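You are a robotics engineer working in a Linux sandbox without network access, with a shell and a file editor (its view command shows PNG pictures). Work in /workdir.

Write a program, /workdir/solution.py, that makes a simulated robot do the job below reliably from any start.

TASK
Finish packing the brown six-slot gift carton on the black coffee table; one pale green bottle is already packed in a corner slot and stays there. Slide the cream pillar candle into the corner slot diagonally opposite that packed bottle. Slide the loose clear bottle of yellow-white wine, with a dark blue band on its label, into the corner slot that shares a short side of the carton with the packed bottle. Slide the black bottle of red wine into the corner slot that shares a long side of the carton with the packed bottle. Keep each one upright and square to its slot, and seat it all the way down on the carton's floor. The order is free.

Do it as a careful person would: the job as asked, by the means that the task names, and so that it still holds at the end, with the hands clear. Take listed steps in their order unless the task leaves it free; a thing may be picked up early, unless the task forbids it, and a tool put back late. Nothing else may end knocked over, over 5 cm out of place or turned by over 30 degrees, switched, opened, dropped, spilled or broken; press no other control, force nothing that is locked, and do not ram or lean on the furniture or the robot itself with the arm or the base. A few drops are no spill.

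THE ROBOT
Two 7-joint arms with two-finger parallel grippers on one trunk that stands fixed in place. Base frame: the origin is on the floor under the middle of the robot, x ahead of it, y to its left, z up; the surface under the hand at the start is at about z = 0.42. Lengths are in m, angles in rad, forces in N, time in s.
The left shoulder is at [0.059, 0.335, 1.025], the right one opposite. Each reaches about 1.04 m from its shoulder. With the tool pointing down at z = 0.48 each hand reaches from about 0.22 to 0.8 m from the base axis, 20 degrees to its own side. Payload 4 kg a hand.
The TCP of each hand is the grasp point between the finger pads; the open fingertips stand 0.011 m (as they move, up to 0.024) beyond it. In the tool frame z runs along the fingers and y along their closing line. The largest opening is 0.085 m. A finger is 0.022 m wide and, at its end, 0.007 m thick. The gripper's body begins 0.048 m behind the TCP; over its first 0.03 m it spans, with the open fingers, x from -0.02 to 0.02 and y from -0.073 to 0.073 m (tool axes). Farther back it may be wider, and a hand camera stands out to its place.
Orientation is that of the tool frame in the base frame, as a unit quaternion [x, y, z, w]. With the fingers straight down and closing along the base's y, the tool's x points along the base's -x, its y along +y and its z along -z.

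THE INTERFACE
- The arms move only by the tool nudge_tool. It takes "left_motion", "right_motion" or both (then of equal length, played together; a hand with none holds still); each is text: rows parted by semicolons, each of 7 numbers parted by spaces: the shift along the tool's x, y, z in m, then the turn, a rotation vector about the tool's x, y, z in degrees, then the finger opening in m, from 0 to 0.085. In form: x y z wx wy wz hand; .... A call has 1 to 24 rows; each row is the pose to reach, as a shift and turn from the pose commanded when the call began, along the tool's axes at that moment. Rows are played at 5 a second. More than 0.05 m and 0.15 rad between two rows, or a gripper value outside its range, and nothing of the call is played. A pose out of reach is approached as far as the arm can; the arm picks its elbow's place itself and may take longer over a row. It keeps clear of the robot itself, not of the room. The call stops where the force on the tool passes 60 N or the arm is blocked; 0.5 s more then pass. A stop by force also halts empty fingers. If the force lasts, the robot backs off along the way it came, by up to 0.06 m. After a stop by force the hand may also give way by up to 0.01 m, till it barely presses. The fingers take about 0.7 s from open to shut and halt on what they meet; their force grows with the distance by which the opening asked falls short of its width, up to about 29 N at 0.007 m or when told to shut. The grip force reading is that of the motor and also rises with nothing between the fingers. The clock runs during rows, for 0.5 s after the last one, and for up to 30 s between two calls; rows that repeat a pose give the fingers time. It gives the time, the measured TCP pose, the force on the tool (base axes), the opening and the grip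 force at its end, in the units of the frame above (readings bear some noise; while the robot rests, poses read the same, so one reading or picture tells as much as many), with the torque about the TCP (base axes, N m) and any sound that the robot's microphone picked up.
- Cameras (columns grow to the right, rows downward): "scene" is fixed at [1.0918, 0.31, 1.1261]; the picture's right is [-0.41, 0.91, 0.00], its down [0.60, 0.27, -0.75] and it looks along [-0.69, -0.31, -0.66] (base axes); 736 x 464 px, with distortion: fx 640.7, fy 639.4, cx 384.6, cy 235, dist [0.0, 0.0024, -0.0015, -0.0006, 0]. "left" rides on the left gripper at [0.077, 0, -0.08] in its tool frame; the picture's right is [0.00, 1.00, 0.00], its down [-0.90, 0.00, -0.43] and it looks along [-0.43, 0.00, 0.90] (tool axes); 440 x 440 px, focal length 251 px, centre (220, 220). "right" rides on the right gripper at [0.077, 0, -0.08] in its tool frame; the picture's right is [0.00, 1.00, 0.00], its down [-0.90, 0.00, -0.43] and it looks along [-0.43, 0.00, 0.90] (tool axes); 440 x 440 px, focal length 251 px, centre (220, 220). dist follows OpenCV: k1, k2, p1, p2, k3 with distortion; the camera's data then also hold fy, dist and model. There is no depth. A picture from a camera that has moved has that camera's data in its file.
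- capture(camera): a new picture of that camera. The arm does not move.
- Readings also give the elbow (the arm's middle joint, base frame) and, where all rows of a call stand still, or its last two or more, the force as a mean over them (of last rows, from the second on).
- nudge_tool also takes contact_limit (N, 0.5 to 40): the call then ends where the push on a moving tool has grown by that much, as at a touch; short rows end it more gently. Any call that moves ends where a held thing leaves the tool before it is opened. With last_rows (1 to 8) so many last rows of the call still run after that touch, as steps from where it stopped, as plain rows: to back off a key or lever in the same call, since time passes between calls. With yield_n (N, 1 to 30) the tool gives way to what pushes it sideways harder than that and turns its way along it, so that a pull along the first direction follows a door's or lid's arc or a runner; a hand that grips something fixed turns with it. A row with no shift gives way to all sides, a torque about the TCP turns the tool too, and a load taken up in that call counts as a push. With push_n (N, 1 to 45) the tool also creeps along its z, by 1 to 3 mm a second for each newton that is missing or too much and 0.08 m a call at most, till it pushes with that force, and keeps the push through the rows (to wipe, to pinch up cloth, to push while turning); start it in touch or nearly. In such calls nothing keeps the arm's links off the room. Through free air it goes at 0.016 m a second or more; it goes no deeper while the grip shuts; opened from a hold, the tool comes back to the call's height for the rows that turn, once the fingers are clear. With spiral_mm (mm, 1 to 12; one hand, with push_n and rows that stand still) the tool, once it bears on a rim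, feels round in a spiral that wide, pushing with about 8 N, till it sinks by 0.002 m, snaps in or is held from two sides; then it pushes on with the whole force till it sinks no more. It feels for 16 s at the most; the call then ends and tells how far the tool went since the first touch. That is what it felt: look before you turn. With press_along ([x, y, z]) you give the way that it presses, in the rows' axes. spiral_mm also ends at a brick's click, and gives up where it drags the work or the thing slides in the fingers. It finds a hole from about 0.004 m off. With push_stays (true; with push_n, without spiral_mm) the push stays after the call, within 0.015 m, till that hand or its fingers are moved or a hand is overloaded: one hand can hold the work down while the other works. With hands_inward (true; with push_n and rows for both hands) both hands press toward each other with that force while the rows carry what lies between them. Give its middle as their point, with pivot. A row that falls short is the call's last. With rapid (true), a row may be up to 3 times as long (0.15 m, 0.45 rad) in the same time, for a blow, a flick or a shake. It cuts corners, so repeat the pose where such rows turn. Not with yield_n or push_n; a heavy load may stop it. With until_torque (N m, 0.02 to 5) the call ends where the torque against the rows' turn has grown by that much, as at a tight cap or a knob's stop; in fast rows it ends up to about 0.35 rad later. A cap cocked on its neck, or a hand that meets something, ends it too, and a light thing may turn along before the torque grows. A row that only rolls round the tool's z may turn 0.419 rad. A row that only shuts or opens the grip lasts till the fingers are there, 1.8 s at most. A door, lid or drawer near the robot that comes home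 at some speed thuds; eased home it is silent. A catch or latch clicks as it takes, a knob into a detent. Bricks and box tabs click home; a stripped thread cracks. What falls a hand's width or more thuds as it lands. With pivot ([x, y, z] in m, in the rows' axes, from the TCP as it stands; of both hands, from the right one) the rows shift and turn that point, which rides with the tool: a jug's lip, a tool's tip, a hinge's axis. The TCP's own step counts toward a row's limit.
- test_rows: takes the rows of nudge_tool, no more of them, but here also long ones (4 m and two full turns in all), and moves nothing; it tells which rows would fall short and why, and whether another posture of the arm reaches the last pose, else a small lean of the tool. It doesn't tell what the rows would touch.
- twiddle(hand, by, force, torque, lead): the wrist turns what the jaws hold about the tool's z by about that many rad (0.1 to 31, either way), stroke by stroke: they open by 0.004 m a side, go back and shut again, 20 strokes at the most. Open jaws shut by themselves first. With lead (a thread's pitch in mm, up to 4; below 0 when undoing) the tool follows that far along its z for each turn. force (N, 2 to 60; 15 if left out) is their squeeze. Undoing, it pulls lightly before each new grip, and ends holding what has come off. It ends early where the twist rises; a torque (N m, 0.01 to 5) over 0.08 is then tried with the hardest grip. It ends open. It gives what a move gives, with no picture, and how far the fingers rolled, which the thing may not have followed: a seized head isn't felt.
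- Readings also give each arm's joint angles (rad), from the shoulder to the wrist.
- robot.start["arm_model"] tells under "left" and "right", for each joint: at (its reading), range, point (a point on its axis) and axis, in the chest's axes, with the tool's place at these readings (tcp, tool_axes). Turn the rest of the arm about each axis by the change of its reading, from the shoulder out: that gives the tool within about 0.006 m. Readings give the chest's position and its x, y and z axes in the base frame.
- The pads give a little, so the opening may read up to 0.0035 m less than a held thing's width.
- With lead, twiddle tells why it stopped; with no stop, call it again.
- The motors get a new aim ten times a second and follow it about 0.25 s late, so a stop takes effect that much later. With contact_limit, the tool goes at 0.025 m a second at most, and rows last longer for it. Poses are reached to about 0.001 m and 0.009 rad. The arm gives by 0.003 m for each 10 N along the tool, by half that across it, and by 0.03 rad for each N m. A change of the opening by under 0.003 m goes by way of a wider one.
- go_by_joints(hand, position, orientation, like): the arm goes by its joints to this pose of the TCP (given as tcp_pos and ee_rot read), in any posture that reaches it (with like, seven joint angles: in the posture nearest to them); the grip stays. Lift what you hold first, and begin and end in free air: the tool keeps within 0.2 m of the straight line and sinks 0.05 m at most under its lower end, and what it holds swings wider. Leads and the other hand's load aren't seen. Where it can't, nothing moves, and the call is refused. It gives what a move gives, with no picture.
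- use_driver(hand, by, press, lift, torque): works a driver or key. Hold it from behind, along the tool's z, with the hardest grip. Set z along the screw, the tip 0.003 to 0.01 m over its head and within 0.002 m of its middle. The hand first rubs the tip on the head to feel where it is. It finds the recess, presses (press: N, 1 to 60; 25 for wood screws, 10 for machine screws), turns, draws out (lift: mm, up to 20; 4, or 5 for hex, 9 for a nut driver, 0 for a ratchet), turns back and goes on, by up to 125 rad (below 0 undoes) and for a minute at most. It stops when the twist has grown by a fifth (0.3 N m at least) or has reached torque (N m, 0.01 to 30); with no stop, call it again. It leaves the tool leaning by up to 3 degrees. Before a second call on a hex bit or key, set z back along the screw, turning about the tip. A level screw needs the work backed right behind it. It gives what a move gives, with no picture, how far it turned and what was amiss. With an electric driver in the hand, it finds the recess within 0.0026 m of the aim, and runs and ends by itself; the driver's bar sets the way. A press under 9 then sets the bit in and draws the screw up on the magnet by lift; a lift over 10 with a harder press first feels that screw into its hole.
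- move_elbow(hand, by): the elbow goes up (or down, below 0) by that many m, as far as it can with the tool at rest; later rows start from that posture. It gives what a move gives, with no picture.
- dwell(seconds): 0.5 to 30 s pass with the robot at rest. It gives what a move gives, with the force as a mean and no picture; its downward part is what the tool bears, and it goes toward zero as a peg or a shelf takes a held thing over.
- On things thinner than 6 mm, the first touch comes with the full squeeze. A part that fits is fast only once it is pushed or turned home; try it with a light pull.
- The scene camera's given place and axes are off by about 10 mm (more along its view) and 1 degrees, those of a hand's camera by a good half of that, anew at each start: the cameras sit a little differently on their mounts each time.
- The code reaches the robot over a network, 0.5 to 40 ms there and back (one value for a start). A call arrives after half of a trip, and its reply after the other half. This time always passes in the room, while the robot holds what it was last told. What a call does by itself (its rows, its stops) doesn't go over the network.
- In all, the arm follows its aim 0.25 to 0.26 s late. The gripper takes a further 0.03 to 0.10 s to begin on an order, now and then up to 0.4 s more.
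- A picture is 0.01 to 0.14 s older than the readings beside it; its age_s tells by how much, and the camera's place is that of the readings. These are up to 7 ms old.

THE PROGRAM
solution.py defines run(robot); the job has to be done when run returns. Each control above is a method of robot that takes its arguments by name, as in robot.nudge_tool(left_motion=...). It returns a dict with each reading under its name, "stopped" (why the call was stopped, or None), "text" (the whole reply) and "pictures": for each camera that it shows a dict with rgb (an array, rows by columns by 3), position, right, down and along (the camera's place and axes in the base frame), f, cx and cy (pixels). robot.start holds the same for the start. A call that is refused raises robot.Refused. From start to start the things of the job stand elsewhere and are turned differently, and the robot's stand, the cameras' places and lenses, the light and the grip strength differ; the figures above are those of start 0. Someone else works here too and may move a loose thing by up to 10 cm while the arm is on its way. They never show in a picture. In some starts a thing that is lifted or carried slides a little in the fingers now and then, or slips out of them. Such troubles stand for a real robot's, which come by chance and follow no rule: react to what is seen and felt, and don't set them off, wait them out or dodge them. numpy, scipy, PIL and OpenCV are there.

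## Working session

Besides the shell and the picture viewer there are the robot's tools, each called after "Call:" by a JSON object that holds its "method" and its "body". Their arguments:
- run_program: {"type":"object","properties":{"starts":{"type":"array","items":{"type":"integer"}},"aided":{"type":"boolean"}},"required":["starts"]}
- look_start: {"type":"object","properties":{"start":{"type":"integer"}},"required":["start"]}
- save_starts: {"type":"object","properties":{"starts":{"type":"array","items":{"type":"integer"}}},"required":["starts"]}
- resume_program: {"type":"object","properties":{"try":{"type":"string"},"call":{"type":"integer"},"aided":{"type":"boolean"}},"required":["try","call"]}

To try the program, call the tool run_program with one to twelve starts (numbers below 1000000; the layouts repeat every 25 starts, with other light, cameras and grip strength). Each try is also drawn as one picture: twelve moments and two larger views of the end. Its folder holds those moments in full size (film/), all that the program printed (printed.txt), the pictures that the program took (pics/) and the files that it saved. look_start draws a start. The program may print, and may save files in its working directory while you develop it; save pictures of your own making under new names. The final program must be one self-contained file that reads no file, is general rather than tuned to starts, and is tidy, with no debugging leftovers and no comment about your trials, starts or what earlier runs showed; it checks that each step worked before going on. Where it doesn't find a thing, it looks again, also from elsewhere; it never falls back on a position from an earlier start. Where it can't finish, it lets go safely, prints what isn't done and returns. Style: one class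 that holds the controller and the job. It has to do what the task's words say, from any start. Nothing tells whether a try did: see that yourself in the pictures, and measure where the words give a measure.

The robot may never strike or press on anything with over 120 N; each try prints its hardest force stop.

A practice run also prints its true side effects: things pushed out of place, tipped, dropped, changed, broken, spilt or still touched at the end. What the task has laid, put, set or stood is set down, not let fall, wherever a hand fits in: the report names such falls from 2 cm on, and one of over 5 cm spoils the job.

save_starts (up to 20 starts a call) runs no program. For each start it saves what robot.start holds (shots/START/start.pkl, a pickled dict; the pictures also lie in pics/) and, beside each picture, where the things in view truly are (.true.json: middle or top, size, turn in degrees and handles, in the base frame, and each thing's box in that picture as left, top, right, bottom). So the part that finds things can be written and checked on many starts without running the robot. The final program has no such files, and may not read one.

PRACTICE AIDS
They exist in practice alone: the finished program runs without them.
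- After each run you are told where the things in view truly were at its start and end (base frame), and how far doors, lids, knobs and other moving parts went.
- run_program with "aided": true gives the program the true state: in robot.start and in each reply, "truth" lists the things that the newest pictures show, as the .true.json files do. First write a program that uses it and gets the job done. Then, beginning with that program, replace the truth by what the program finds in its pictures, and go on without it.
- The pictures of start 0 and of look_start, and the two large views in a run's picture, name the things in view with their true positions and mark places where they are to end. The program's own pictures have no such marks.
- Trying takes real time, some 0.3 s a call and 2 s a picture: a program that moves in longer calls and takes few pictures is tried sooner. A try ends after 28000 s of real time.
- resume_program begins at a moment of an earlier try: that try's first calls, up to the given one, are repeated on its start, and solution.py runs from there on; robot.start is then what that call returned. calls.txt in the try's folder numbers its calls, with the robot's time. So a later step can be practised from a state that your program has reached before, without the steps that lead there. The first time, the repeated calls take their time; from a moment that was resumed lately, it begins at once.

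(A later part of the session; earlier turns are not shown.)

```bash
cd /workdir && cat dev/p4_plan.py dev/p5_job.py dev/p9_debug.py
```

```text
    # ------------------------------------------------------------ planning

    def slot(self, name):
        local = self.corner * MIRROR[name] * [PITCH, PITCH / 2]
        return self.carton[:2] + turned(local, self.carton[2])

    def grips(self, hand, name, xy, others, purpose):
        """For each tilt, the cost and heading of the best way to hold the thing standing at xy."""
        azimuth = self.azimuth(hand, xy)
        swing = SWINGS
        if purpose == "insert" and name == "candle":    # the fingers go into the slot's corners
            swing = wrap(self.carton[2] + np.pi / 4 * np.array([1, 3, 5, 7]) - azimuth)
        axes = tool_axes(azimuth + swing, TILTS[:, None])
        tcp = np.array([*xy, TABLE_Z + height(name) - GRIP_DEPTH[name]])

        balls = tcp + HAND_BALLS[:, :3] @ np.swapaxes(axes, -1, -2)
        gaps = [distance_to_thing(balls, other, place) for other, place in others.items()]
        if purpose != "insert":
            gaps.append(distance_to_carton(balls, self.carton))
        room = (np.min(gaps, axis=0) - HAND_BALLS[:, 3]).min(axis=-1)
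        cost = 0.15 * swing ** 2 + 0.4 * np.abs(TILTS[:, None]) + 60 * np.maximum(0.04 - room, 0)
        fine = (room > 0.008) & (np.abs(swing) < 2.2)

        across = np.array([-np.sin(azimuth), np.cos(azimuth), 0])
        fingers = axes[..., 2]
        for lift in (0, LIFT):
            point = tcp + [0, 0, lift] - self.shoulder[hand]
            wrist = point - HAND * fingers
            elbow = raised_elbow(wrist)
            moment = shoulder_moment(elbow, wrist, point, MASS[name])
            bend = np.cross((wrist - elbow) / FOREARM, fingers) @ across
            skew = np.abs(fingers @ across)
            fine &= (norm(wrist) > 0.3) & (norm(wrist) < 0.715)
            fine &= skew < 0.25 + np.maximum(bend, -0.5 * bend)
            fine &= moment < (ELBOW_OUT_MOMENT if purpose == "pick" else SAFE_MOMENT)
            fine &= wrist[..., 2] + self.shoulder[hand][2] > TABLE_Z + 0.38
            cost += (20 * np.maximum(norm(wrist) - 0.68, 0) + 0.5 * np.maximum(0.3 - bend, 0)
                     + 4 * np.maximum(moment - SAFE_MOMENT + 0.15, 0) + 4 * (moment > SAFE_MOMENT))
        cost[~fine] = np.inf
        cost += [[0.3 * self.failures[name, hand, tilt] ** 2] for tilt in TILTS]
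        return cost.min(axis=1), azimuth + swing[cost.argmin(axis=1)]

    def best_leg(self, name, source, spot, others):
        """The best single carry from source to a spot on the table, or with None to the slot."""
        target, purpose = (self.slot(name), "insert") if spot is None else (spot, "stand")
        legs = []
        for hand in SIDE:
            first, pick = self.grips(hand, name, source, others, "pick")
            second, place = self.grips(hand, name, target, others, purpose)
            i = np.argmin(first + second)
            legs.append(dict(cost=first[i] + second[i], name=name, hand=hand, tilt=TILTS[i],
                             pick=pick[i], place=place[i], spot=spot))
        return min(legs, key=lambda leg: leg["cost"])

    def free_spots(self, others):
        """A few (cost, place) on the table where a thing can stand within reach of both hands."""
        hull = cv2.convexHull(np.float32(self.table))
        low, high = np.min(self.table, axis=0), np.max(self.table, axis=0)
        grid = np.mgrid[low[0]:high[0]:0.01, low[1]:high[1]:0.01].reshape(2, -1).T
        inside = np.array([cv2.pointPolygonTest(hull, tuple(xy), True) for xy in grid])
        room = np.min([distance_to_carton(at_height(grid, TABLE_Z), self.carton)]
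                      + [norm(grid - xy) - 0.04 for xy in others.values()], axis=0) - 0.04
        reach = np.max([norm(grid - self.shoulder[hand][:2]) for hand in SIDE], axis=0)
        cost = (20 * np.maximum(0.06 - room, 0) + 15 * np.maximum(0.1 - inside, 0)
                + 10 * np.maximum(reach - 0.62, 0))
        cost[(inside < 0.04) | (room < 0.015)] = np.inf
        spots = []
        while len(spots) < 3 and np.isfinite(cost.min()):
            spots.append((cost.min(), grid[cost.argmin()]))
            cost[norm(grid - spots[-1][1]) < 0.05] = np.inf
        return spots

    def route(self, name, packed):
        """Cost and first leg of the thing's way to its slot once the named things are packed.

        Where no one grip serves at both ends, the thing is stood on the table in between.
        """
        others = {other: self.loose[other] if other in self.loose.keys() - packed
                  else self.slot(other) for other in OUTLINE if other != name}
        direct = self.best_leg(name, self.loose[name], None, others)
        routes = [(direct["cost"], direct)]
        detour = 2.5
        if direct["cost"] > detour:
            for cost, spot in self.free_spots(others):
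                first = self.best_leg(name, self.loose[name], spot, others)
                second = self.best_leg(name, spot, None, others)
                routes.append((detour + cost + first["cost"] + second["cost"], first))
        return min(routes, key=lambda route: route[0])

    def next_leg(self):
        """First leg of the best order in which to pack the loose things, or None."""
        failed = Counter(name for name, _, _ in self.failures.elements())
        names = [name for name in MASS if name in self.loose and failed[name] < 8]
        routes, best = {}, (np.inf, None)
        for order in filter(None, permutations(names)):
            steps = [(name, frozenset(order[:i])) for i, name in enumerate(order)]
            routes.update({step: self.route(*step) for step in steps if step not in routes})
            total = sum(min(routes[step][0], 100) for step in steps)
            if np.isfinite(routes[steps[0]][0]) and total < best[0] - 1e-6:
                best = (total, routes[steps[0]][1])
        return best[1]


    # ------------------------------------------------------------ handling

    def holding_state(self, hand, xy, foot_z, heading):
        """The state that puts the held thing's foot at this place."""
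        held = self.held[hand]
        return np.array([*xy - turned(held["offset"], heading), foot_z + held["hang"],
                         heading, held["tilt"]])

    def held_foot(self, hand):
        held, state = self.held[hand], self.state(hand)
        return state[:3] + at_height(turned(held["offset"], state[3]), -held["hang"])

    def bears(self, hand):
        """Whether the resting hand carries the weight of the thing that it grips."""
        return -self.wrench(hand)[0][2] > 0.7 * 9.81 * MASS[self.held[hand]["name"]]

    def check_grip(self, hand):
        name = self.held[hand]["name"]
        if abs(self.reading[f"{hand}_finger_gap"] - 2 * OUTLINE[name][-1, 1]) > 0.007:
            raise RuntimeError(f"the {TITLE[name]} is not in the fingers")

    def check_lifted(self, hand):
        """Make sure that the thing hangs in the fingers, and still deep enough to be carried."""
        name = self.held[hand]["name"]
        self.check_grip(hand)
        if not self.bears(hand):
            raise RuntimeError(f"the hand does not bear the {TITLE[name]}")
        view = self.look(hand)
        top = self.held_foot(hand) + [0, 0, height(name)]
        places = grid_around(top[:2], 0.001 if name == "candle" else 0.004, 0.001)
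        tops = np.array([at_height(places, top[2] - z) for z in np.arange(-0.006, 0.05, 0.0015)])
        score, seen = best_top(view, name, tops)
        slide = top[2] - seen[2]
        if score > 0.5 and slide > 0.016:
            raise RuntimeError(f"the {TITLE[name]} has slid by {1000 * slide:.0f} mm")

    def pick(self, leg):
        """Grip the thing near its top and lift it over everything."""
        name, hand, posture = leg["name"], leg["hand"], (leg["pick"], leg["tilt"])
        top = TABLE_Z + height(name)
        grip_z, near_z, clear_z = top - GRIP_DEPTH[name], top + 0.045, TABLE_Z + 0.33
        self.travel(hand, np.array([*self.loose[name], TRAVEL_Z, *posture]))
        view = self.look(hand)
        xy = self.pinpoint(view, name, self.loose[name], TABLE_Z)
        self.check_surroundings(view, xy)

        target = self.slot(name) if leg["spot"] is None else leg["spot"]
        way = np.array([[*xy, z, *posture] for z in (grip_z, grip_z + LIFT)]
                       + [[*target, z, leg["place"], leg["tilt"]] for z in (grip_z + LIFT, grip_z)])
        answer = self.robot.test_rows(**{f"{hand}_motion": self.rows(hand, way)})["text"]
        if "fall short" in answer:
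            raise RuntimeError(f"the {hand} arm does not reach all the way")

        self.move({hand: [*xy, max(near_z, clear_z), *posture]})
        if near_z < clear_z and self.feel(hand, [*xy, near_z, *posture]):
            raise RuntimeError(f"the hand met something over the {TITLE[name]}")
        self.ease_shoulder(hand, MASS[name])
        xy = self.pinpoint(self.look(hand), name, xy, TABLE_Z)
        if norm(xy - self.state(hand)[:2]) > 0.002:
            self.move({hand: [*xy, near_z, *posture]}, SLOW)
        if self.feel(hand, [*xy, grip_z, *posture]):
            raise RuntimeError(f"the fingers met something beside the {TITLE[name]}")

        self.set_fingers(hand, 0)
        state = self.state(hand)
        # The fingers centre the thing along their closing line, but not across it.
        self.held[hand] = dict(name=name, hang=state[2] - TABLE_Z, tilt=state[4], source=state,
                               offset=turned(xy - state[:2], -state[3]) * [1, 0])
        del self.loose[name]
        self.check_grip(hand)
        for lift, speed in ((0.05, 0.06), (LIFT, CARRY)):
            self.rise(hand, grip_z + lift, speed)
            self.check_lifted(hand)

    def lower(self, hand, goal, speed, limit):
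        """Lower the held thing gently toward the goal; tell whether something bears it first."""
        for _ in range(8):
            if not self.feel(hand, goal, speed, limit):
                return False
            # A jerk in the fingers stops the hand too; only a real touch pushes back for good.
            self.check_grip(hand)
            self.glide({hand: self.state(hand) - [0, 0, 0.0025, 0, 0]}, CREEP)
            if not self.bears(hand):
                self.check_grip(hand)
                return True
        raise RuntimeError(f"the {TITLE[self.held[hand]['name']]} keeps catching on something")

    def enter_slot(self, hand, xy, heading):
        """Lower the held thing's foot past rim and dividers, moving off any edge that it meets."""
        name, hang = self.held[hand]["name"], self.held[hand]["hang"]
        self.move({hand: self.holding_state(hand, xy, RIM_Z + 0.045, heading)}, CARRY)
        for _ in range(6):
            if not self.lower(hand, self.holding_state(hand, xy, DIVIDER_Z - 0.02, heading), 0.02, 3):
                return xy
            force, torque = self.wrench(hand)
            above = self.state(hand) + [0, 0, 0.01, 0, 0]
            self.move({hand: above}, SLOW)
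            force, torque = np.subtract((force, torque), self.wrench(hand))
            edge = np.array([-torque[1], torque[0]]) - hang * force[:2]
            step = -0.004 * edge / max(norm(edge), 0.05)
            self.move({hand: above + [*step, 0, 0, 0]}, SLOW)
            xy = xy + step
        raise RuntimeError(f"the {TITLE[name]} does not go into its slot")

    def set_down(self, hand, xy, floor_z, heading):
        """Lower the held thing till the floor bears it, then let go and draw the hand up."""
        name = self.held[hand]["name"]
        seat = self.holding_state(hand, xy, floor_z, heading)
        borne = (self.state(hand)[2] > seat[2] + 0.025
                 and self.lower(hand, seat + [0, 0, 0.02, 0, 0], SLOW, 4)
                 or self.lower(hand, seat - [0, 0, 0.012, 0, 0], CREEP, 6 * MASS[name]))
        # A thing that has slid in the fingers lands early, but by less than the grip is deep.
        if not borne or self.state(hand)[2] > seat[2] + GRIP_DEPTH[name] + 0.03:
            raise RuntimeError(f"the {TITLE[name]} does not come to rest on its floor")
        self.let_go(hand)

    def let_go(self, hand):
        self.set_fingers(hand, OPEN)
        self.held[hand] = None
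        if self.state(hand)[2] < TABLE_Z + 0.33:
            self.rise(hand, self.state(hand)[2] + 0.06, 0.06)
        self.rise(hand, TRAVEL_Z - 0.06)

    def stand(self, hand, xy, heading):
        """Stand the held thing on the table, from straight above."""
        low = self.holding_state(hand, xy, RIM_Z + 0.06, heading)
        if self.state(hand)[2] > low[2]:
            self.move({hand: low}, CARRY)
        self.set_down(hand, xy, TABLE_Z, heading)

    def bring_over(self, hand, xy, heading):
        over = self.holding_state(hand, xy, TABLE_Z + LIFT, heading)
        self.rise(hand, over[2], CARRY)
        self.move({hand: over}, CARRY)
        self.check_grip(hand)

    def insert(self, hand, heading):
        """Slide the held thing into its slot, down to the carton's floor."""
        name = self.held[hand]["name"]
        for _ in range(3):
            slot, turn = self.slot(name), self.carton[2]
            self.bring_over(hand, slot, heading)
            self.follow_carton(self.look(hand))
            heading += self.carton[2] - turn
            if norm(self.slot(name) - slot) < 0.006:
                break
        else:
            raise RuntimeError("the carton does not stay in its place")
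        self.set_down(hand, self.enter_slot(hand, self.slot(name), heading), FLOOR_Z, heading)

    def carry(self, leg):
        """Take a thing to its slot or to a spot on the table, and see that it stands there."""
        name, hand, spot = leg["name"], leg["hand"], leg["spot"]
        self.pick(leg)
        if spot is None:
            self.insert(hand, leg["place"])
            view = self.look(hand)
            self.pinpoint(view, name, self.slot(name), FLOOR_Z)
            self.done.add(name)
            self.follow_carton(view)
        else:
            self.bring_over(hand, spot, leg["place"])
            self.check_surroundings(self.look(hand), spot)
            self.stand(hand, spot, leg["place"])
            self.loose[name] = self.pinpoint(self.look(hand), name, spot, TABLE_Z)

    def put_back(self, hand):
        """Stand what the hand still holds where it was taken from, and bring the hand up, open."""
        held = self.held[hand]
        if held and self.reading[f"{hand}_finger_gap"] > 0.015:
            heading = held["source"][3]
            xy = held["source"][:2] + turned(held["offset"], heading)
            if norm(self.held_foot(hand)[:2] - xy) > 0.02:
                self.bring_over(hand, xy, heading)
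            if self.bears(hand):
                self.stand(hand, xy, heading)
        if self.opening[hand] < OPEN or self.state(hand)[2] < TRAVEL_Z - 0.1:
            self.let_go(hand)

    def free_hands(self):
        """Leave both hands empty; as a last resort, lower the load where it is."""
        for hand in SIDE:
            if not any(self.attempt(self.put_back, hand) for _ in range(3)) and self.held[hand]:
                xy, heading = self.held_foot(hand)[:2], self.state(hand)[3]
                self.lower(hand, self.holding_state(hand, xy, TABLE_Z - 0.01, heading), SLOW, 4)
                self.let_go(hand)

    # ------------------------------------------------------------ the job

    def attempt(self, step, *arguments):
        """Take a step; tell whether it worked, and print why not."""
        try:
            step(*arguments)
        except (RuntimeError, self.robot.Refused) as trouble:
            print(f"Trouble: {trouble}.")
            return False
        return True

    def pack(self):
        """Carry leg after leg; look over the table anew after any trouble, and at the end."""
        self.survey()
        leg = self.next_leg()
        for _ in range(40):
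            if leg is None:
                return
            if self.attempt(self.carry, leg):
                leg = self.next_leg()
                if leg:
                    continue
            else:
                self.failures[leg["name"], leg["hand"], leg["tilt"]] += 1
                self.free_hands()
            self.survey()
            leg = self.next_leg()

    def run(self):
        self.attempt(self.pack)
        self.attempt(self.free_hands)
        for hand in SIDE:
            self.attempt(self.park, hand)
        for name in MASS:
            print(f"The {TITLE[name]} stands in its slot." if name in self.done
                  else f"Not done: the {TITLE[name]} is not in its slot.")


def run(robot):
    Packer(robot).run()


import pickle, inspect, time
class Spy:
    def __init__(self, robot):
        self.r = robot; self.start = robot.start; self.Refused = robot.Refused; self.log = []; self.n = 0; self.packer = None; self.lines = []
        self.seen = {}
    def note(self, *a):
        self.lines.append(' '.join(str(x) for x in a))
    def __getattr__(self, name):
        f = getattr(self.r, name)
        def call(**kw):
            self.n += 1
            if self.n > 650: raise SystemExit('too many calls')
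            st = [s.function for s in inspect.stack(0)[1:9] if s.function not in ('play', 'glide', 'move', 'look', 'run', 'pack', '<module>', 'carry', '<genexpr>') and not s.function.startswith('_')]
            r = f(**kw)
            tag = '<'.join(st[:3])
            if name == 'capture':
                c = kw['camera']; pic = dict(r['pictures'][c]); pic['rgb'] = cv2.imencode('.png', pic['rgb'])[1]
                p = self.packer
                self.log.append(dict(n=self.n, tag=tag, cam=c, pic=pic, truth=r.get('truth'), reading={k: v for k, v in p.reading.items() if k not in ('pictures', 'truth')}, held=dict(p.held), leg=getattr(p, 'leg', None), loose=dict(p.loose), carton=p.carton, mount={k: v.copy() for k, v in p.mount.items()}))
                self.note(self.n, 'capture', c, tag)
            elif name == 'test_rows':
                self.note(self.n, 'test', r['text'])
            else:
                hands = [h for h in SIDE if h + '_motion' in kw or kw.get('hand') == h] or [h for h in SIDE if self.packer.held[h]]
                for h in hands:
                    R = Rotation.from_quat(r[h + '_ee_rot']).as_matrix()
                    extra = [l for l in r['text'].split('\n') if not l.startswith(('left', 'right', 'chest', 'time', 'stop'))]
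                    self.note(self.n, 't%.1f' % r['time_s'], h[0].upper(), tag, r[h + '_tcp_pos'], 'h%.0f t%.1f r%.1f' % tuple(np.degrees([np.arctan2(R[0, 1], -R[1, 1]), np.arctan2(R[2, 0], -R[2, 2]), R[2, 1]])), 'F', r.get(h + '_mean force', r[h + '_force']), 'T', r[h + '_wrist_torque'], 'g', r[h + '_finger_gap'], 'q', np.round(r[h + '_joint angles'], 1).tolist(), (r['stopped'] or '')[:70], *extra)
                    held = self.packer.held[h]
                    for t in r.get('truth', []) if held else []:
                        if t['name'] == TITLE[held['name']] and norm(np.array(t['centre'][:2]) - r[h + '_tcp_pos'][:2]) < 0.06:
                            self.note('        true', t['centre'], 'tilt', t['tilt'], 'foot', t['foot_top_z'][0], 'slid %.0f' % (1000 * (r[h + '_tcp_pos'][2] - held['hang'] - t['foot_top_z'][0])))
            return r
        return call

class Debug(Packer):
    def carry(self, leg):
        self.leg = leg
        s = 'LEG %s %s tilt %.0f pick %.0f place %.0f cost %.2f from %s spot %s' % (leg['name'], leg['hand'], *np.degrees([leg['tilt'], leg['pick'], leg['place']]), leg['cost'], np.round(self.loose[leg['name']], 4), None if leg['spot'] is None else np.round(leg['spot'], 3))
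        self.robot.note(s, {k: np.round(v, 4).tolist() for k, v in self.loose.items()}, np.round(self.carton, 4))
        return super().carry(leg)

_print = print
def run(robot):
    global print
    spy = Spy(robot)
    def print(*a):
        spy.note('PRINT', *a)
    spy.packer = Debug(spy)
    try:
        spy.packer.run()
    finally:
        pickle.dump(dict(log=spy.log, start={k: v for k, v in robot.start.items() if k != 'pictures'}), open('log.pkl', 'wb'))
        open('trace.txt', 'w').write('\n'.join(spy.lines) + '\n')
        _print(' | '.join(l[6:70] if l.startswith('PRINT') else ' '.join(l.split()[1:5]) for l in spy.lines if l.startswith(('PRINT', 'LEG')))[-700:])
```

```bash
cd /workdir && cat > dev/build.sh <<'EOF'
#!/bin/sh
cd /workdir
if [ "$1" = final ]; then cat dev/p0_head.py dev/p1_vision.py dev/p2_control.py dev/p3_see.py dev/p4_plan.py dev/p5_job.py > solution.py
else cat dev/p0_head.py dev/p1_vision.py dev/p2_control.py dev/p3_see.py dev/p4_plan.py dev/p5_job.py dev/p9_debug.py $1 > solution.py; fi
python3 -c "import ast;ast.parse(open('solution.py').read())" && wc -l solution.py
EOF
chmod +x dev/build.sh && dev/build.sh
```

```text
1001 solution.py
```

Call:
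{"method": "run_program", "body": {"starts": [5,3], "aided": true}}

```text
start 5: the program ran to its end; ended at 366 s after 206 calls; force stops 0; side effects: none; picture: runs/010_start5/film.png
truly, at the start (base frame, m): pillar candle middle [0.613, 0.098, 0.507], turned -150.0 degrees; white wine bottle middle [0.746, 0.256, 0.568], turned -161.0 degrees; red wine bottle middle [0.462, 0.287, 0.565], turned -162.0 degrees; white wine bottle middle [0.542, -0.285, 0.572], turned 90.0 degrees; party carton middle [0.59, -0.189, 0.5], turned 90.0 degrees
truly, at the end (base frame, m): pillar candle middle [0.638, -0.093, 0.511], turned -133.0 degrees; white wine bottle middle [0.64, -0.284, 0.572], turned 73.0 degrees; red wine bottle middle [0.544, -0.093, 0.569], turned -146.0 degrees
candle right tilt 20 | white left tilt 30 | white right tilt 10 | red left tilt 20 | The pillar candle stands in its slot. | The white wine bottle stands in its slot. | The red wine bottle stands in its slot.

start 3: the program ran to its end; ended at 426 s after 248 calls; force stops 0; side effects: none; picture: runs/010_start3/film.png
truly, at the start (base frame, m): pillar candle middle [0.507, 0.235, 0.507], turned -75.0 degrees; white wine bottle middle [0.746, 0.288, 0.568], turned -178.0 degrees; party carton first slot top [0.586, -0.156, 0.424], turned 90.0 degrees; red wine bottle middle [0.375, 0.234, 0.565], turned 112.0 degrees; white wine bottle middle [0.49, -0.156, 0.572], turned 90.0 degrees; party carton middle [0.538, -0.06, 0.5], turned 90.0 degrees; guest book middle [0.658, -0.375, 0.437], turned 90.0 degrees
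truly, at the end (base frame, m): pillar candle middle [0.586, 0.036, 0.511], turned -108.0 degrees; white wine bottle middle [0.59, -0.156, 0.572], turned 147.0 degrees; red wine bottle middle [0.49, 0.037, 0.569], turned 89.0 degrees
candle left tilt 0 | red left tilt 0 | white left tilt 30 | white right tilt 10 | Trouble: the hand does not bear the white wine bottle. | white right tilt 20 | The pillar candle stands in its slot. | The white wine bottle stands in its slot. | The red wine bottle stands in its slot.
```

View /workdir/runs/010_start3/film.png

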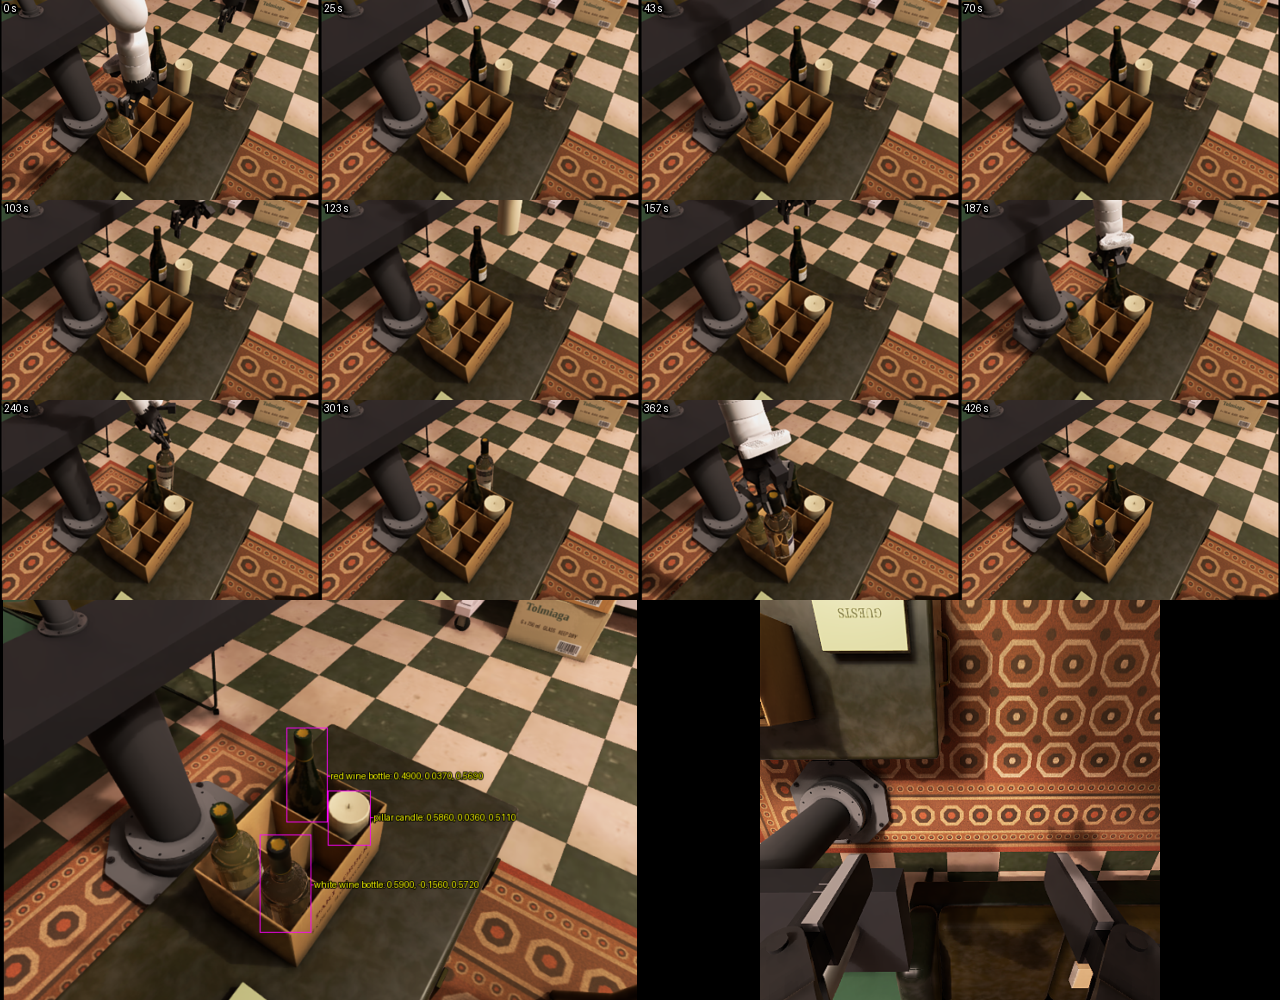

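```bash
cd /workdir && cut -c1-230 runs/010_start5/trace.txt | head -130
```

```text
1 t2.0 L rise<straighten<park [0.5531, 0.2318, 0.8608] h180 t0.0 r0.0 F [0.3, 0.0, 0.0] T [0.01, -0.01, 0.0] g 0.0849 q [-0.2, 0.8, -0.7, 1.6, 0.6, 1.0, 2.5] 
2 t5.7 L park<make_way<tour [0.4874, 0.4063, 0.9197] h-90 t0.0 r0.0 F [0.2, -0.6, 0.5] T [-0.02, 0.0, 0.02] g 0.0849 q [-0.4, 0.5, -0.4, 1.7, 0.2, 1.0, 1.6] 
3 t9.4 L park<make_way<tour [0.4191, 0.5795, 0.9799] h0 t0.2 r0.1 F [1.3, 0.4, -0.4] T [-0.01, -0.02, 0.02] g 0.0849 q [-0.6, 0.4, 0.0, 1.6, -0.0, 1.1, 0.6] 
4 t11.3 R rise<straighten<tour [0.4954, -0.2203, 0.8604] h180 t-0.1 r0.0 F [0.6, 0.2, -0.6] T [-0.01, 0.03, -0.01] g 0.0852 q [-0.1, 0.6, -0.6, 1.8, 0.4, 0.9, 2.5] 
5 t15.0 R tour<survey<attempt [0.4888, -0.1947, 0.9802] h90 t-0.1 r0.2 F [-1.1, 0.0, 0.4] T [0.03, 0.01, -0.03] g 0.0852 q [0.1, 0.4, -0.3, 1.6, 0.1, 1.2, 1.2] 
6 t18.8 R tour<survey<attempt [0.4808, -0.1704, 1.1003] h0 t-0.3 r0.1 F [-0.2, -0.3, -0.7] T [-0.01, -0.02, -0.02] g 0.0852 q [0.4, 0.3, 0.0, 1.3, -0.0, 1.5, -0.4] 
8 capture right tour<survey<attempt
9 t22.1 R tour<survey<attempt [0.6995, -0.1999, 1.1007] h0 t21.7 r0.0 F [-0.5, -0.3, 0.1] T [0.0, 0.0, 0.02] g 0.0852 q [0.3, 0.6, 0.1, 1.0, 0.0, 1.2, -0.2] 
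11 capture right tour<survey<attempt
12 t25.3 R tour<survey<attempt [0.602, -0.0083, 1.1014] h0 t21.8 r0.0 F [0.8, -0.6, -0.1] T [0.0, -0.01, -0.01] g 0.0852 q [0.7, 0.6, 0.1, 1.0, 0.2, 1.3, -0.6] 
14 capture right tour<survey<attempt
15 t28.6 R tour<survey<attempt [0.3988, 0.0287, 1.0999] h0 t6.0 r-0.1 F [0.3, 0.0, -0.1] T [-0.01, 0.02, -0.01] g 0.0852 q [0.9, 0.4, 0.0, 1.2, 0.1, 1.5, -0.8] 
17 capture right tour<survey<attempt
18 t33.7 R park<make_way<tour [0.4185, -0.581, 0.977] h0 t0.1 r-0.1 F [0.6, -0.6, 0.3] T [0.02, -0.02, 0.0] g 0.0852 q [-0.2, 0.4, 0.5, 1.6, -0.2, 1.2, 0.8] 
19 t36.9 L tour<survey<attempt [0.4795, 0.1686, 1.0994] h0 t0.1 r-0.1 F [0.5, 1.0, -0.5] T [-0.02, 0.05, 0.03] g 0.0849 q [0.2, 0.3, -0.2, 1.3, 0.1, 1.5, -0.4] 
21 capture left tour<survey<attempt
22 t40.3 L tour<survey<attempt [0.7, 0.1998, 1.0995] h-0 t21.8 r-0.1 F [-0.4, -0.2, 0.1] T [-0.01, -0.01, 0.03] g 0.0849 q [0.2, 0.6, -0.1, 1.0, 0.2, 1.2, -0.3] 
24 capture left tour<survey<attempt
25 t43.5 L tour<survey<attempt [0.5987, 0.0121, 1.1003] h0 t21.8 r-0.2 F [-0.6, -0.8, 0.2] T [-0.02, 0.03, 0.02] g 0.0849 q [0.6, 0.5, -0.1, 1.0, 0.3, 1.3, -0.7] 
27 capture left tour<survey<attempt
28 t46.6 L tour<survey<attempt [0.3993, -0.0296, 1.1001] h0 t5.7 r0.2 F [0.7, -0.8, -0.1] T [-0.01, -0.01, 0.02] g 0.0849 q [0.7, 0.4, -0.2, 1.2, 0.2, 1.5, -0.9] 
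30 capture left tour<survey<attempt
31 t51.5 L tour<find_carton<survey [0.53, -0.1274, 0.8695] h53 t-0.1 r-0.1 F [0.2, 0.3, -0.3] T [0.0, 0.03, 0.0] g 0.0849 q [0.8, 1.0, -0.0, 0.8, -0.0, 1.3, -1.7] 
33 capture left tour<find_carton<survey
34 t56.4 L tour<find_carton<survey [0.5305, -0.1285, 0.8698] h-44 t-0.2 r0.3 F [-0.6, -0.4, -0.3] T [-0.03, 0.01, -0.03] g 0.0849 q [0.6, 1.0, -0.4, 0.8, 0.3, 1.4, -0.1] 
36 capture left tour<find_carton<survey
37 t61.4 L tour<find_carton<survey [0.5312, -0.127, 0.8705] h-142 t-0.3 r0.0 F [0.1, 0.0, -0.4] T [0.04, 0.01, 0.0] g 0.0849 q [0.6, 1.1, -0.6, 0.8, 0.6, 1.4, 1.5] 
39 capture left tour<find_carton<survey
40 t67.5 L park<make_way<tour [0.4206, 0.5806, 0.9783] h0 t-0.1 r0.3 F [-0.7, 1.3, -0.3] T [-0.01, -0.04, -0.03] g 0.0849 q [-0.7, 0.4, -0.1, 1.6, 0.0, 1.2, 0.6] 
41 t71.0 R tour<find_carton<survey [0.5909, -0.1864, 0.8684] h-82 t0.0 r0.0 F [0.5, 0.5, 0.6] T [0.03, 0.0, 0.0] g 0.0852 q [0.7, 0.8, 0.7, 1.4, -0.6, 1.1, -1.3] 
43 capture right tour<find_carton<survey
44 t76.0 R tour<find_carton<survey [0.5926, -0.1863, 0.8705] h15 t-0.0 r0.3 F [0.3, -0.3, 0.4] T [0.0, 0.01, 0.0] g 0.0852 q [0.4, 0.7, 0.3, 1.4, -0.2, 1.1, 0.2] 
46 capture right tour<find_carton<survey
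47 t81.0 R tour<find_carton<survey [0.5907, -0.1851, 0.8691] h113 t0.1 r-0.1 F [0.4, -0.3, -1.0] T [-0.02, 0.0, -0.02] g 0.0852 q [0.2, 0.7, -0.1, 1.4, 0.1, 1.0, 1.6] 
49 capture right tour<find_carton<survey
LEG candle right tilt 20 pick 28 place 45 cost 0.41 from [0.615 0.099] spot None {'red': [0.462, 0.285], 'white': [0.744, 0.255], 'candle': [0.615, 0.099]} [ 0.5909 -0.1891  1.5719]
50 t92.6 R travel<pick<attempt [0.6135, 0.0984, 0.9209] h28 t19.9 r-0.0 F [0.4, 0.2, -0.8] T [0.01, 0.03, 0.04] g 0.0852 q [0.8, 0.8, 0.3, 1.1, -0.2, 0.9, -0.1] 
52 capture right pick<attempt<attempt
53 test every row is in reach
54 t95.7 R pick<attempt [0.6121, 0.0975, 0.7497] h28 t19.9 r-0.0 F [0.7, 1.0, -0.2] T [-0.01, 0.02, 0.01] g 0.0852 q [0.8, 1.0, 0.2, 1.3, -0.2, 0.5, -0.0] 
55 t100.8 R feel<pick<attempt [0.6131, 0.0981, 0.6356] h28 t19.9 r-0.0 F [0.6, -0.5, 0.4] T [0.01, 0.0, 0.02] g 0.0852 q [0.8, 1.2, 0.2, 1.2, -0.2, 0.4, -0.0] 
57 capture right pick<attempt<attempt
58 t105.2 R feel<pick<attempt [0.6123, 0.0991, 0.5677] h28 t19.9 r-0.0 F [-0.3, -0.8, 0.6] T [-0.03, -0.02, -0.03] g 0.0852 q [0.8, 1.4, 0.2, 1.2, -0.2, 0.3, -0.0] 
59 t106.6 R set_fingers<pick<attempt [0.6128, 0.0983, 0.5678] h28 t19.9 r-0.0 F [0.8, -0.92, 0.32] T [-0.04, -0.03, -0.02] g 0.0757 q [0.8, 1.4, 0.2, 1.2, -0.2, 0.3, -0.0] 
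60 t108.7 R rise<pick<attempt [0.6124, 0.0982, 0.6169] h28 t20.0 r-0.1 F [-0.2, -0.1, -5.6] T [-0.02, 0.02, 0.06] g 0.0757 q [0.8, 1.3, 0.2, 1.2, -0.2, 0.3, -0.0] 
        true [0.613, 0.098, 0.557] tilt 0 foot 0.469 slid 0
61 t109.7 R wrench<bears<check_lifted [0.6123, 0.0981, 0.6166] h28 t19.9 r-0.2 F [-0.1, 0.27, -6.66] T [-0.04, -0.01, 0.02] g 0.0757 q [0.8, 1.3, 0.2, 1.2, -0.2, 0.3, -0.0] 
        true [0.613, 0.098, 0.556] tilt 0 foot 0.469 slid -0
62 t110.7 R check_lifted<pick<attempt [0.6124, 0.0981, 0.6167] h28 t20.0 r-0.1 F [0.14, 0.24, -6.65] T [0.03, 0.0, 0.02] g 0.0757 q [0.8, 1.3, 0.2, 1.2, -0.2, 0.3, -0.0] 
        true [0.613, 0.098, 0.556] tilt 0 foot 0.469 slid -0
63 capture right check_lifted<pick<attempt
64 t113.7 R rise<pick<attempt [0.6132, 0.0975, 0.9025] h28 t20.0 r-0.1 F [-0.1, 0.1, -7.2] T [0.02, -0.01, 0.01] g 0.0757 q [0.8, 0.8, 0.3, 1.2, -0.2, 0.8, -0.1] 
        true [0.614, 0.098, 0.842] tilt 0 foot 0.755 slid -0
65 t114.7 R wrench<bears<check_lifted [0.6131, 0.0975, 0.9022] h28 t19.9 r-0.2 F [0.19, -0.05, -6.68] T [0.0, 0.0, 0.01] g 0.0757 q [0.8, 0.8, 0.3, 1.2, -0.2, 0.8, -0.1] 
        true [0.613, 0.098, 0.842] tilt 0 foot 0.754 slid 0
66 t115.7 R check_lifted<pick<attempt [0.6131, 0.0976, 0.9022] h28 t19.9 r-0.2 F [0.17, 0.1, -6.5] T [0.03, -0.01, -0.02] g 0.0757 q [0.8, 0.8, 0.3, 1.2, -0.2, 0.8, -0.1] 
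        true [0.613, 0.098, 0.842] tilt 0 foot 0.754 slid 0
67 capture right check_lifted<pick<attempt
68 t118.2 R bring_over<insert<attempt [0.6381, -0.0924, 0.9031] h45 t20.0 r-0.2 F [0.3, 0.1, -6.9] T [-0.01, -0.03, -0.03] g 0.0757 q [0.3, 0.7, 0.0, 1.4, -0.3, 0.7, 0.6] 
        true [0.638, -0.092, 0.843] tilt 0 foot 0.755 slid 0
69 t119.2 R insert<attempt<attempt [0.6382, -0.0924, 0.9029] h45 t19.9 r0.0 F [-0.14, -0.1, -6.8] T [-0.04, 0.01, -0.03] g 0.0757 q [0.3, 0.7, 0.0, 1.4, -0.3, 0.7, 0.6] 
        true [0.639, -0.092, 0.843] tilt 0 foot 0.755 slid 0
70 capture right insert<attempt<attempt
71 t121.4 R enter_slot<insert<attempt [0.6394, -0.0929, 0.7714] h45 t19.9 r0.0 F [0.1, 0.7, -6.7] T [0.02, 0.02, -0.05] g 0.0757 q [0.3, 0.9, -0.1, 1.5, -0.3, 0.4, 0.7] 
        true [0.64, -0.093, 0.711] tilt 0 foot 0.623 slid 1
72 t126.1 R feel<lower<enter_slot [0.6391, -0.0943, 0.6878] h45 t20.0 r-0.1 F [0.1, -0.4, -6.5] T [0.01, 0.0, 0.01] g 0.0757 q [0.2, 1.0, -0.1, 1.5, -0.3, 0.3, 0.8] 
        true [0.639, -0.094, 0.627] tilt 0 foot 0.54 slid 0
73 t130.6 R feel<lower<set_down [0.6393, -0.0942, 0.5916] h45 t19.8 r0.0 F [0.0, 0.2, -6.7] T [-0.03, -0.01, 0.02] g 0.0757 q [0.2, 1.2, -0.1, 1.5, -0.3, 0.1, 0.8] 
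        true [0.639, -0.094, 0.531] tilt 0 foot 0.444 slid -0
74 t133.8 R feel<lower<set_down [0.6387, -0.094, 0.5719] h45 t19.9 r-0.1 F [-0.7, -0.1, -4.5] T [0.01, -0.04, -0.02] g 0.0757 q [0.2, 1.3, -0.2, 1.5, -0.3, 0.1, 0.8] stopped in row 13 (right hand): the force on the tool changed by
        true [0.638, -0.094, 0.512] tilt 0 foot 0.424 slid 0
75 t134.7 R lower<set_down<insert [0.6389, -0.0929, 0.572] h45 t19.8 r0.1 F [-1.3, -1.8, -1.2] T [-0.09, 0.03, 0.0] g 0.0757 q [0.2, 1.3, -0.2, 1.4, -0.3, 0.1, 0.8] 
        true [0.639, -0.093, 0.512] tilt 1 foot 0.424 slid 0
76 t135.7 R wrench<bears<lower [0.6387, -0.093, 0.5719] h45 t20.0 r0.1 F [-0.42, -2.1, -0.53] T [-0.03, -0.05, 0.0] g 0.0757 q [0.2, 1.3, -0.2, 1.4, -0.3, 0.1, 0.8] 
        true [0.639, -0.093, 0.512] tilt 0 foot 0.424 slid 0
77 t137.1 R set_fingers<let_go<set_down [0.639, -0.0934, 0.5721] h45 t19.9 r0.0 F [-0.42, -0.07, -1.05] T [0.0, -0.01, 0.0] g 0.0849 q [0.2, 1.3, -0.2, 1.4, -0.3, 0.1, 0.8] 
        true [0.638, -0.093, 0.511] tilt 0 foot 0.424 slid 0
78 t139.4 R rise<let_go<set_down [0.6385, -0.0932, 0.632] h45 t20.0 r0.1 F [-0.3, -0.1, -0.1] T [-0.02, 0.04, 0.0] g 0.0849 q [0.2, 1.1, -0.1, 1.5, -0.3, 0.2, 0.8] 
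79 t141.7 R rise<let_go<set_down [0.6393, -0.0928, 0.8592] h45 t20.0 r-0.0 F [0.6, 0.1, 0.0] T [-0.01, -0.02, -0.01] g 0.0849 q [0.3, 0.7, -0.0, 1.5, -0.2, 0.6, 0.7] 
81 capture right attempt<attempt
LEG white left tilt 30 pick -7 place -99 cost 1.25 from [0.744 0.255] spot [0.552 0.064] {'red': [0.462, 0.285], 'white': [0.744, 0.255]} [ 0.5906 -0.1898  1.5724]
82 t146.8 R park<make_way<travel [0.4176, -0.5795, 0.9784] h0 t0.3 r-0.2 F [0.9, -0.4, -0.8] T [-0.02, -0.01, 0.0] g 0.0849 q [-0.3, 0.4, 0.4, 1.6, -0.2, 1.2, 0.8] 
83 t149.9 L travel<pick<attempt [0.6548, 0.2651, 0.9201] h-7 t-0.0 r-0.1 F [0.4, -0.6, -0.6] T [0.0, -0.02, 0.0] g 0.0849 q [0.0, 0.8, -0.1, 1.1, 0.1, 1.3, -0.0] 
84 t152.1 L travel<pick<attempt [0.7443, 0.2542, 0.9198] h-7 t29.8 r-0.0 F [0.6, 1.0, 0.4] T [-0.01, 0.0, 0.01] g 0.0849 q [0.0, 0.7, -0.1, 1.4, 0.1, 0.5, -0.1] 
86 capture left pick<attempt<attempt
87 test every row is in reach
88 t155.1 L pick<attempt [0.746, 0.2557, 0.7623] h-7 t30.0 r0.3 F [0.3, 0.7, 0.3] T [0.03, 0.02, -0.02] g 0.0849 q [0.1, 0.9, -0.1, 1.5, 0.1, 0.2, -0.1] 
90 capture left pick<attempt<attempt
91 t159.9 L feel<pick<attempt [0.7462, 0.2555, 0.6869] h-7 t30.0 r0.3 F [-0.7, 0.2, 0.1] T [0.0, -0.02, -0.02] g 0.0849 q [0.1, 1.1, -0.0, 1.5, 0.1, 0.0, -0.1] 
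92 t161.2 L set_fingers<pick<attempt [0.7462, 0.256, 0.6866] h-7 t30.0 r0.2 F [-0.01, 0.19, -0.03] T [-0.02, 0.0, -0.01] g 0.0296 q [0.1, 1.1, -0.0, 1.5, 0.1, 0.0, -0.1] 
93 t164.1 L rise<pick<attempt [0.7458, 0.2547, 0.7371] h-7 t30.0 r-0.1 F [0.3, -0.6, -11.9] T [-0.02, -0.03, -0.03] g 0.0296 q [0.1, 1.0, -0.0, 1.5, 0.1, 0.1, -0.1] 
        true [0.746, 0.255, 0.618] tilt 0 foot 0.47 slid 1
94 t165.1 L wrench<bears<check_lifted [0.7457, 0.2548, 0.7369] h-7 t30.0 r-0.2 F [-0.21, 0.02, -12.04] T [0.03, 0.0, -0.03] g 0.0296 q [0.1, 1.0, -0.0, 1.5, 0.1, 0.1, -0.1] 
        true [0.746, 0.255, 0.618] tilt 0 foot 0.47 slid 0
95 t166.1 L check_lifted<pick<attempt [0.7457, 0.2548, 0.7369] h-7 t30.0 r-0.2 F [-0.19, -0.04, -12.21] T [-0.04, 0.03, 0.0] g 0.0296 q [0.1, 1.0, -0.0, 1.5, 0.1, 0.1, -0.1] 
        true [0.746, 0.255, 0.618] tilt 0 foot 0.47 slid 0
96 capture left check_lifted<pick<attempt
97 t169.8 L rise<pick<attempt [0.7455, 0.2554, 1.0204] h-7 t30.0 r-0.1 F [-0.3, -0.1, -11.5] T [-0.04, 0.02, -0.01] g 0.0296 q [0.0, 0.6, -0.1, 1.3, 0.1, 0.8, -0.1] 
        true [0.746, 0.256, 0.902] tilt 0 foot 0.753 slid 1
98 t170.8 L wrench<bears<check_lifted [0.7456, 0.2555, 1.0204] h-7 t30.0 r-0.2 F [-0.09, -0.17, -12.04] T [0.03, -0.06, 0.03] g 0.0296 q [0.0, 0.6, -0.1, 1.3, 0.1, 0.8, -0.1] 
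        true [0.746, 0.256, 0.902] tilt 0 foot 0.753 slid 1
99 t171.9 L check_lifted<pick<attempt [0.7456, 0.2555, 1.0204] h-7 t30.0 r-0.1 F [0.19, -0.07, -11.94] T [0.0, -0.01, 0.0] g 0.0296 q [0.0, 0.6, -0.2, 1.3, 0.1, 0.8, -0.1] 
        true [0.746, 0.256, 0.902] tilt 0 foot 0.753 slid 1
100 capture left check_lifted<pick<attempt
101 t176.4 L bring_over<attempt [0.5517, 0.0619, 1.0235] h-98 t30.2 r0.2 F [0.1, 0.3, -12.0] T [0.04, -0.01, 0.01] g 0.0296 q [-0.2, 0.7, -0.9, 1.3, 0.0, 1.2, 1.3] 
        true [0.552, 0.062, 0.905] tilt 0 foot 0.756 slid 1
102 t177.4 L attempt<attempt [0.5519, 0.0614, 1.023] h-98 t30.1 r0.2 F [0.14, -0.23, -12.16] T [0.05, -0.02, -0.01] g 0.0296 q [-0.2, 0.7, -0.9, 1.3, 0.0, 1.2, 1.3] 
        true [0.552, 0.061, 0.904] tilt 0 foot 0.756 slid 0
103 capture left attempt<attempt
104 t179.5 L stand<attempt [0.5524, 0.0635, 0.9066] h-99 t29.9 r0.1 F [0.6, 0.7, -12.7] T [0.01, 0.02, 0.06] g 0.0296 q [-0.2, 0.8, -0.8, 1.4, 0.1, 0.9, 1.3] 
        true [0.553, 0.064, 0.788] tilt 0 foot 0.64 slid -0
105 t184.3 L feel<lower<set_down [0.5522, 0.063, 0.8059] h-99 t29.9 r0.1 F [0.5, -0.5, -11.9] T [-0.02, -0.01, 0.0] g 0.0296 q [-0.2, 1.0, -0.7, 1.5, 0.1, 0.7, 1.4] 
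        true [0.552, 0.063, 0.687] tilt 0 foot 0.539 slid 0
106 t189.0 L feel<lower<set_down [0.5525, 0.0623, 0.7062] h-99 t29.9 r0.1 F [-0.1, 0.6, -12.0] T [0.0, 0.0, 0.02] g 0.0296 q [-0.2, 1.2, -0.7, 1.5, 0.2, 0.6, 1.4] 
        true [0.553, 0.062, 0.587] tilt 0 foot 0.439 slid 1
107 t192.1 L feel<lower<set_down [0.5522, 0.0629, 0.6869] h-99 t29.9 r0.1 F [0.1, -0.8, -8.4] T [0.01, -0.02, 0.01] g 0.0296 q [-0.2, 1.2, -0.7, 1.5, 0.2, 0.5, 1.4] stopped in row 13 (left hand): the force on the tool changed by a
        true [0.552, 0.063, 0.568] tilt 0 foot 0.42 slid 0
108 t193.1 L lower<set_down<stand [0.5524, 0.0625, 0.6868] h-99 t30.0 r0.2 F [-0.1, -0.3, -4.1] T [0.04, 0.06, 0.0] g 0.0296 q [-0.2, 1.2, -0.7, 1.5, 0.2, 0.5, 1.4] 
        true [0.553, 0.063, 0.568] tilt 0 foot 0.42 slid 0
109 t194.1 L wrench<bears<lower [0.5521, 0.0626, 0.6868] h-99 t30.0 r0.0 F [0.39, -0.81, -4.35] T [-0.01, 0.01, 0.01] g 0.0296 q [-0.2, 1.2, -0.7, 1.5, 0.2, 0.5, 1.4] 
        true [0.552, 0.063, 0.568] tilt 0 foot 0.42 slid 0
110 t196.8 L set_fingers<let_go<set_down [0.5518, 0.0633, 0.6873] h-99 t29.9 r-0.2 F [0.25, -0.26, -1.45] T [-0.02, 0.03, 0.03] g 0.0848 q [-0.2, 1.2, -0.7, 1.5, 0.2, 0.5, 1.4] 
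        true [0.552, 0.063, 0.568] tilt 0 foot 0.42 slid 1
111 t199.3 L rise<let_go<set_down [0.5504, 0.0633, 0.7468] h-99 t29.9 r-0.2 F [0.5, -0.2, -0.6] T [-0.02, -0.02, -0.02] g 0.0848 q [-0.2, 1.1, -0.7, 1.6, 0.2, 0.6, 1.4] 
112 t201.0 L rise<let_go<set_down [0.5485, 0.0646, 0.8592] h-99 t29.9 r-0.2 F [0.4, -0.3, -0.7] T [0.0, 0.01, 0.01] g 0.0848 q [-0.2, 0.9, -0.8, 1.5, 0.1, 0.8, 1.3] 
114 capture left attempt<attempt
LEG white right tilt 10 pick 39 place 5 cost 0.41 from [0.5521 0.0627] spot None {'red': [0.462, 0.285], 'white': [0.5521, 0.0627]} [ 0.5906 -0.1898  1.5724]
115 t205.4 L straighten<park<make_way [0.5474, 0.0637, 0.9191] h-29 t0.1 r-0.1 F [-0.3, 0.4, -0.3] T [0.02, 0.0, 0.0] g 0.0848 q [0.4, 0.7, -0.1, 1.3, 0.1, 1.2, -0.1] 
116 t209.3 L park<make_way<travel [0.4197, 0.581, 0.9795] h-0 t0.0 r0.2 F [0.1, -0.4, 0.6] T [-0.01, -0.02, -0.04] g 0.0848 q [-0.5, 0.4, 0.1, 1.6, -0.1, 1.2, 0.7] 
117 t213.4 R travel<pick<attempt [0.5516, 0.0643, 0.9198] h39 t9.8 r0.1 F [0.7, 0.5, -0.5] T [-0.01, 0.0, 0.01] g 0.0849 q [0.7, 0.7, 0.0, 1.2, -0.0, 1.0, 0.0] 
```

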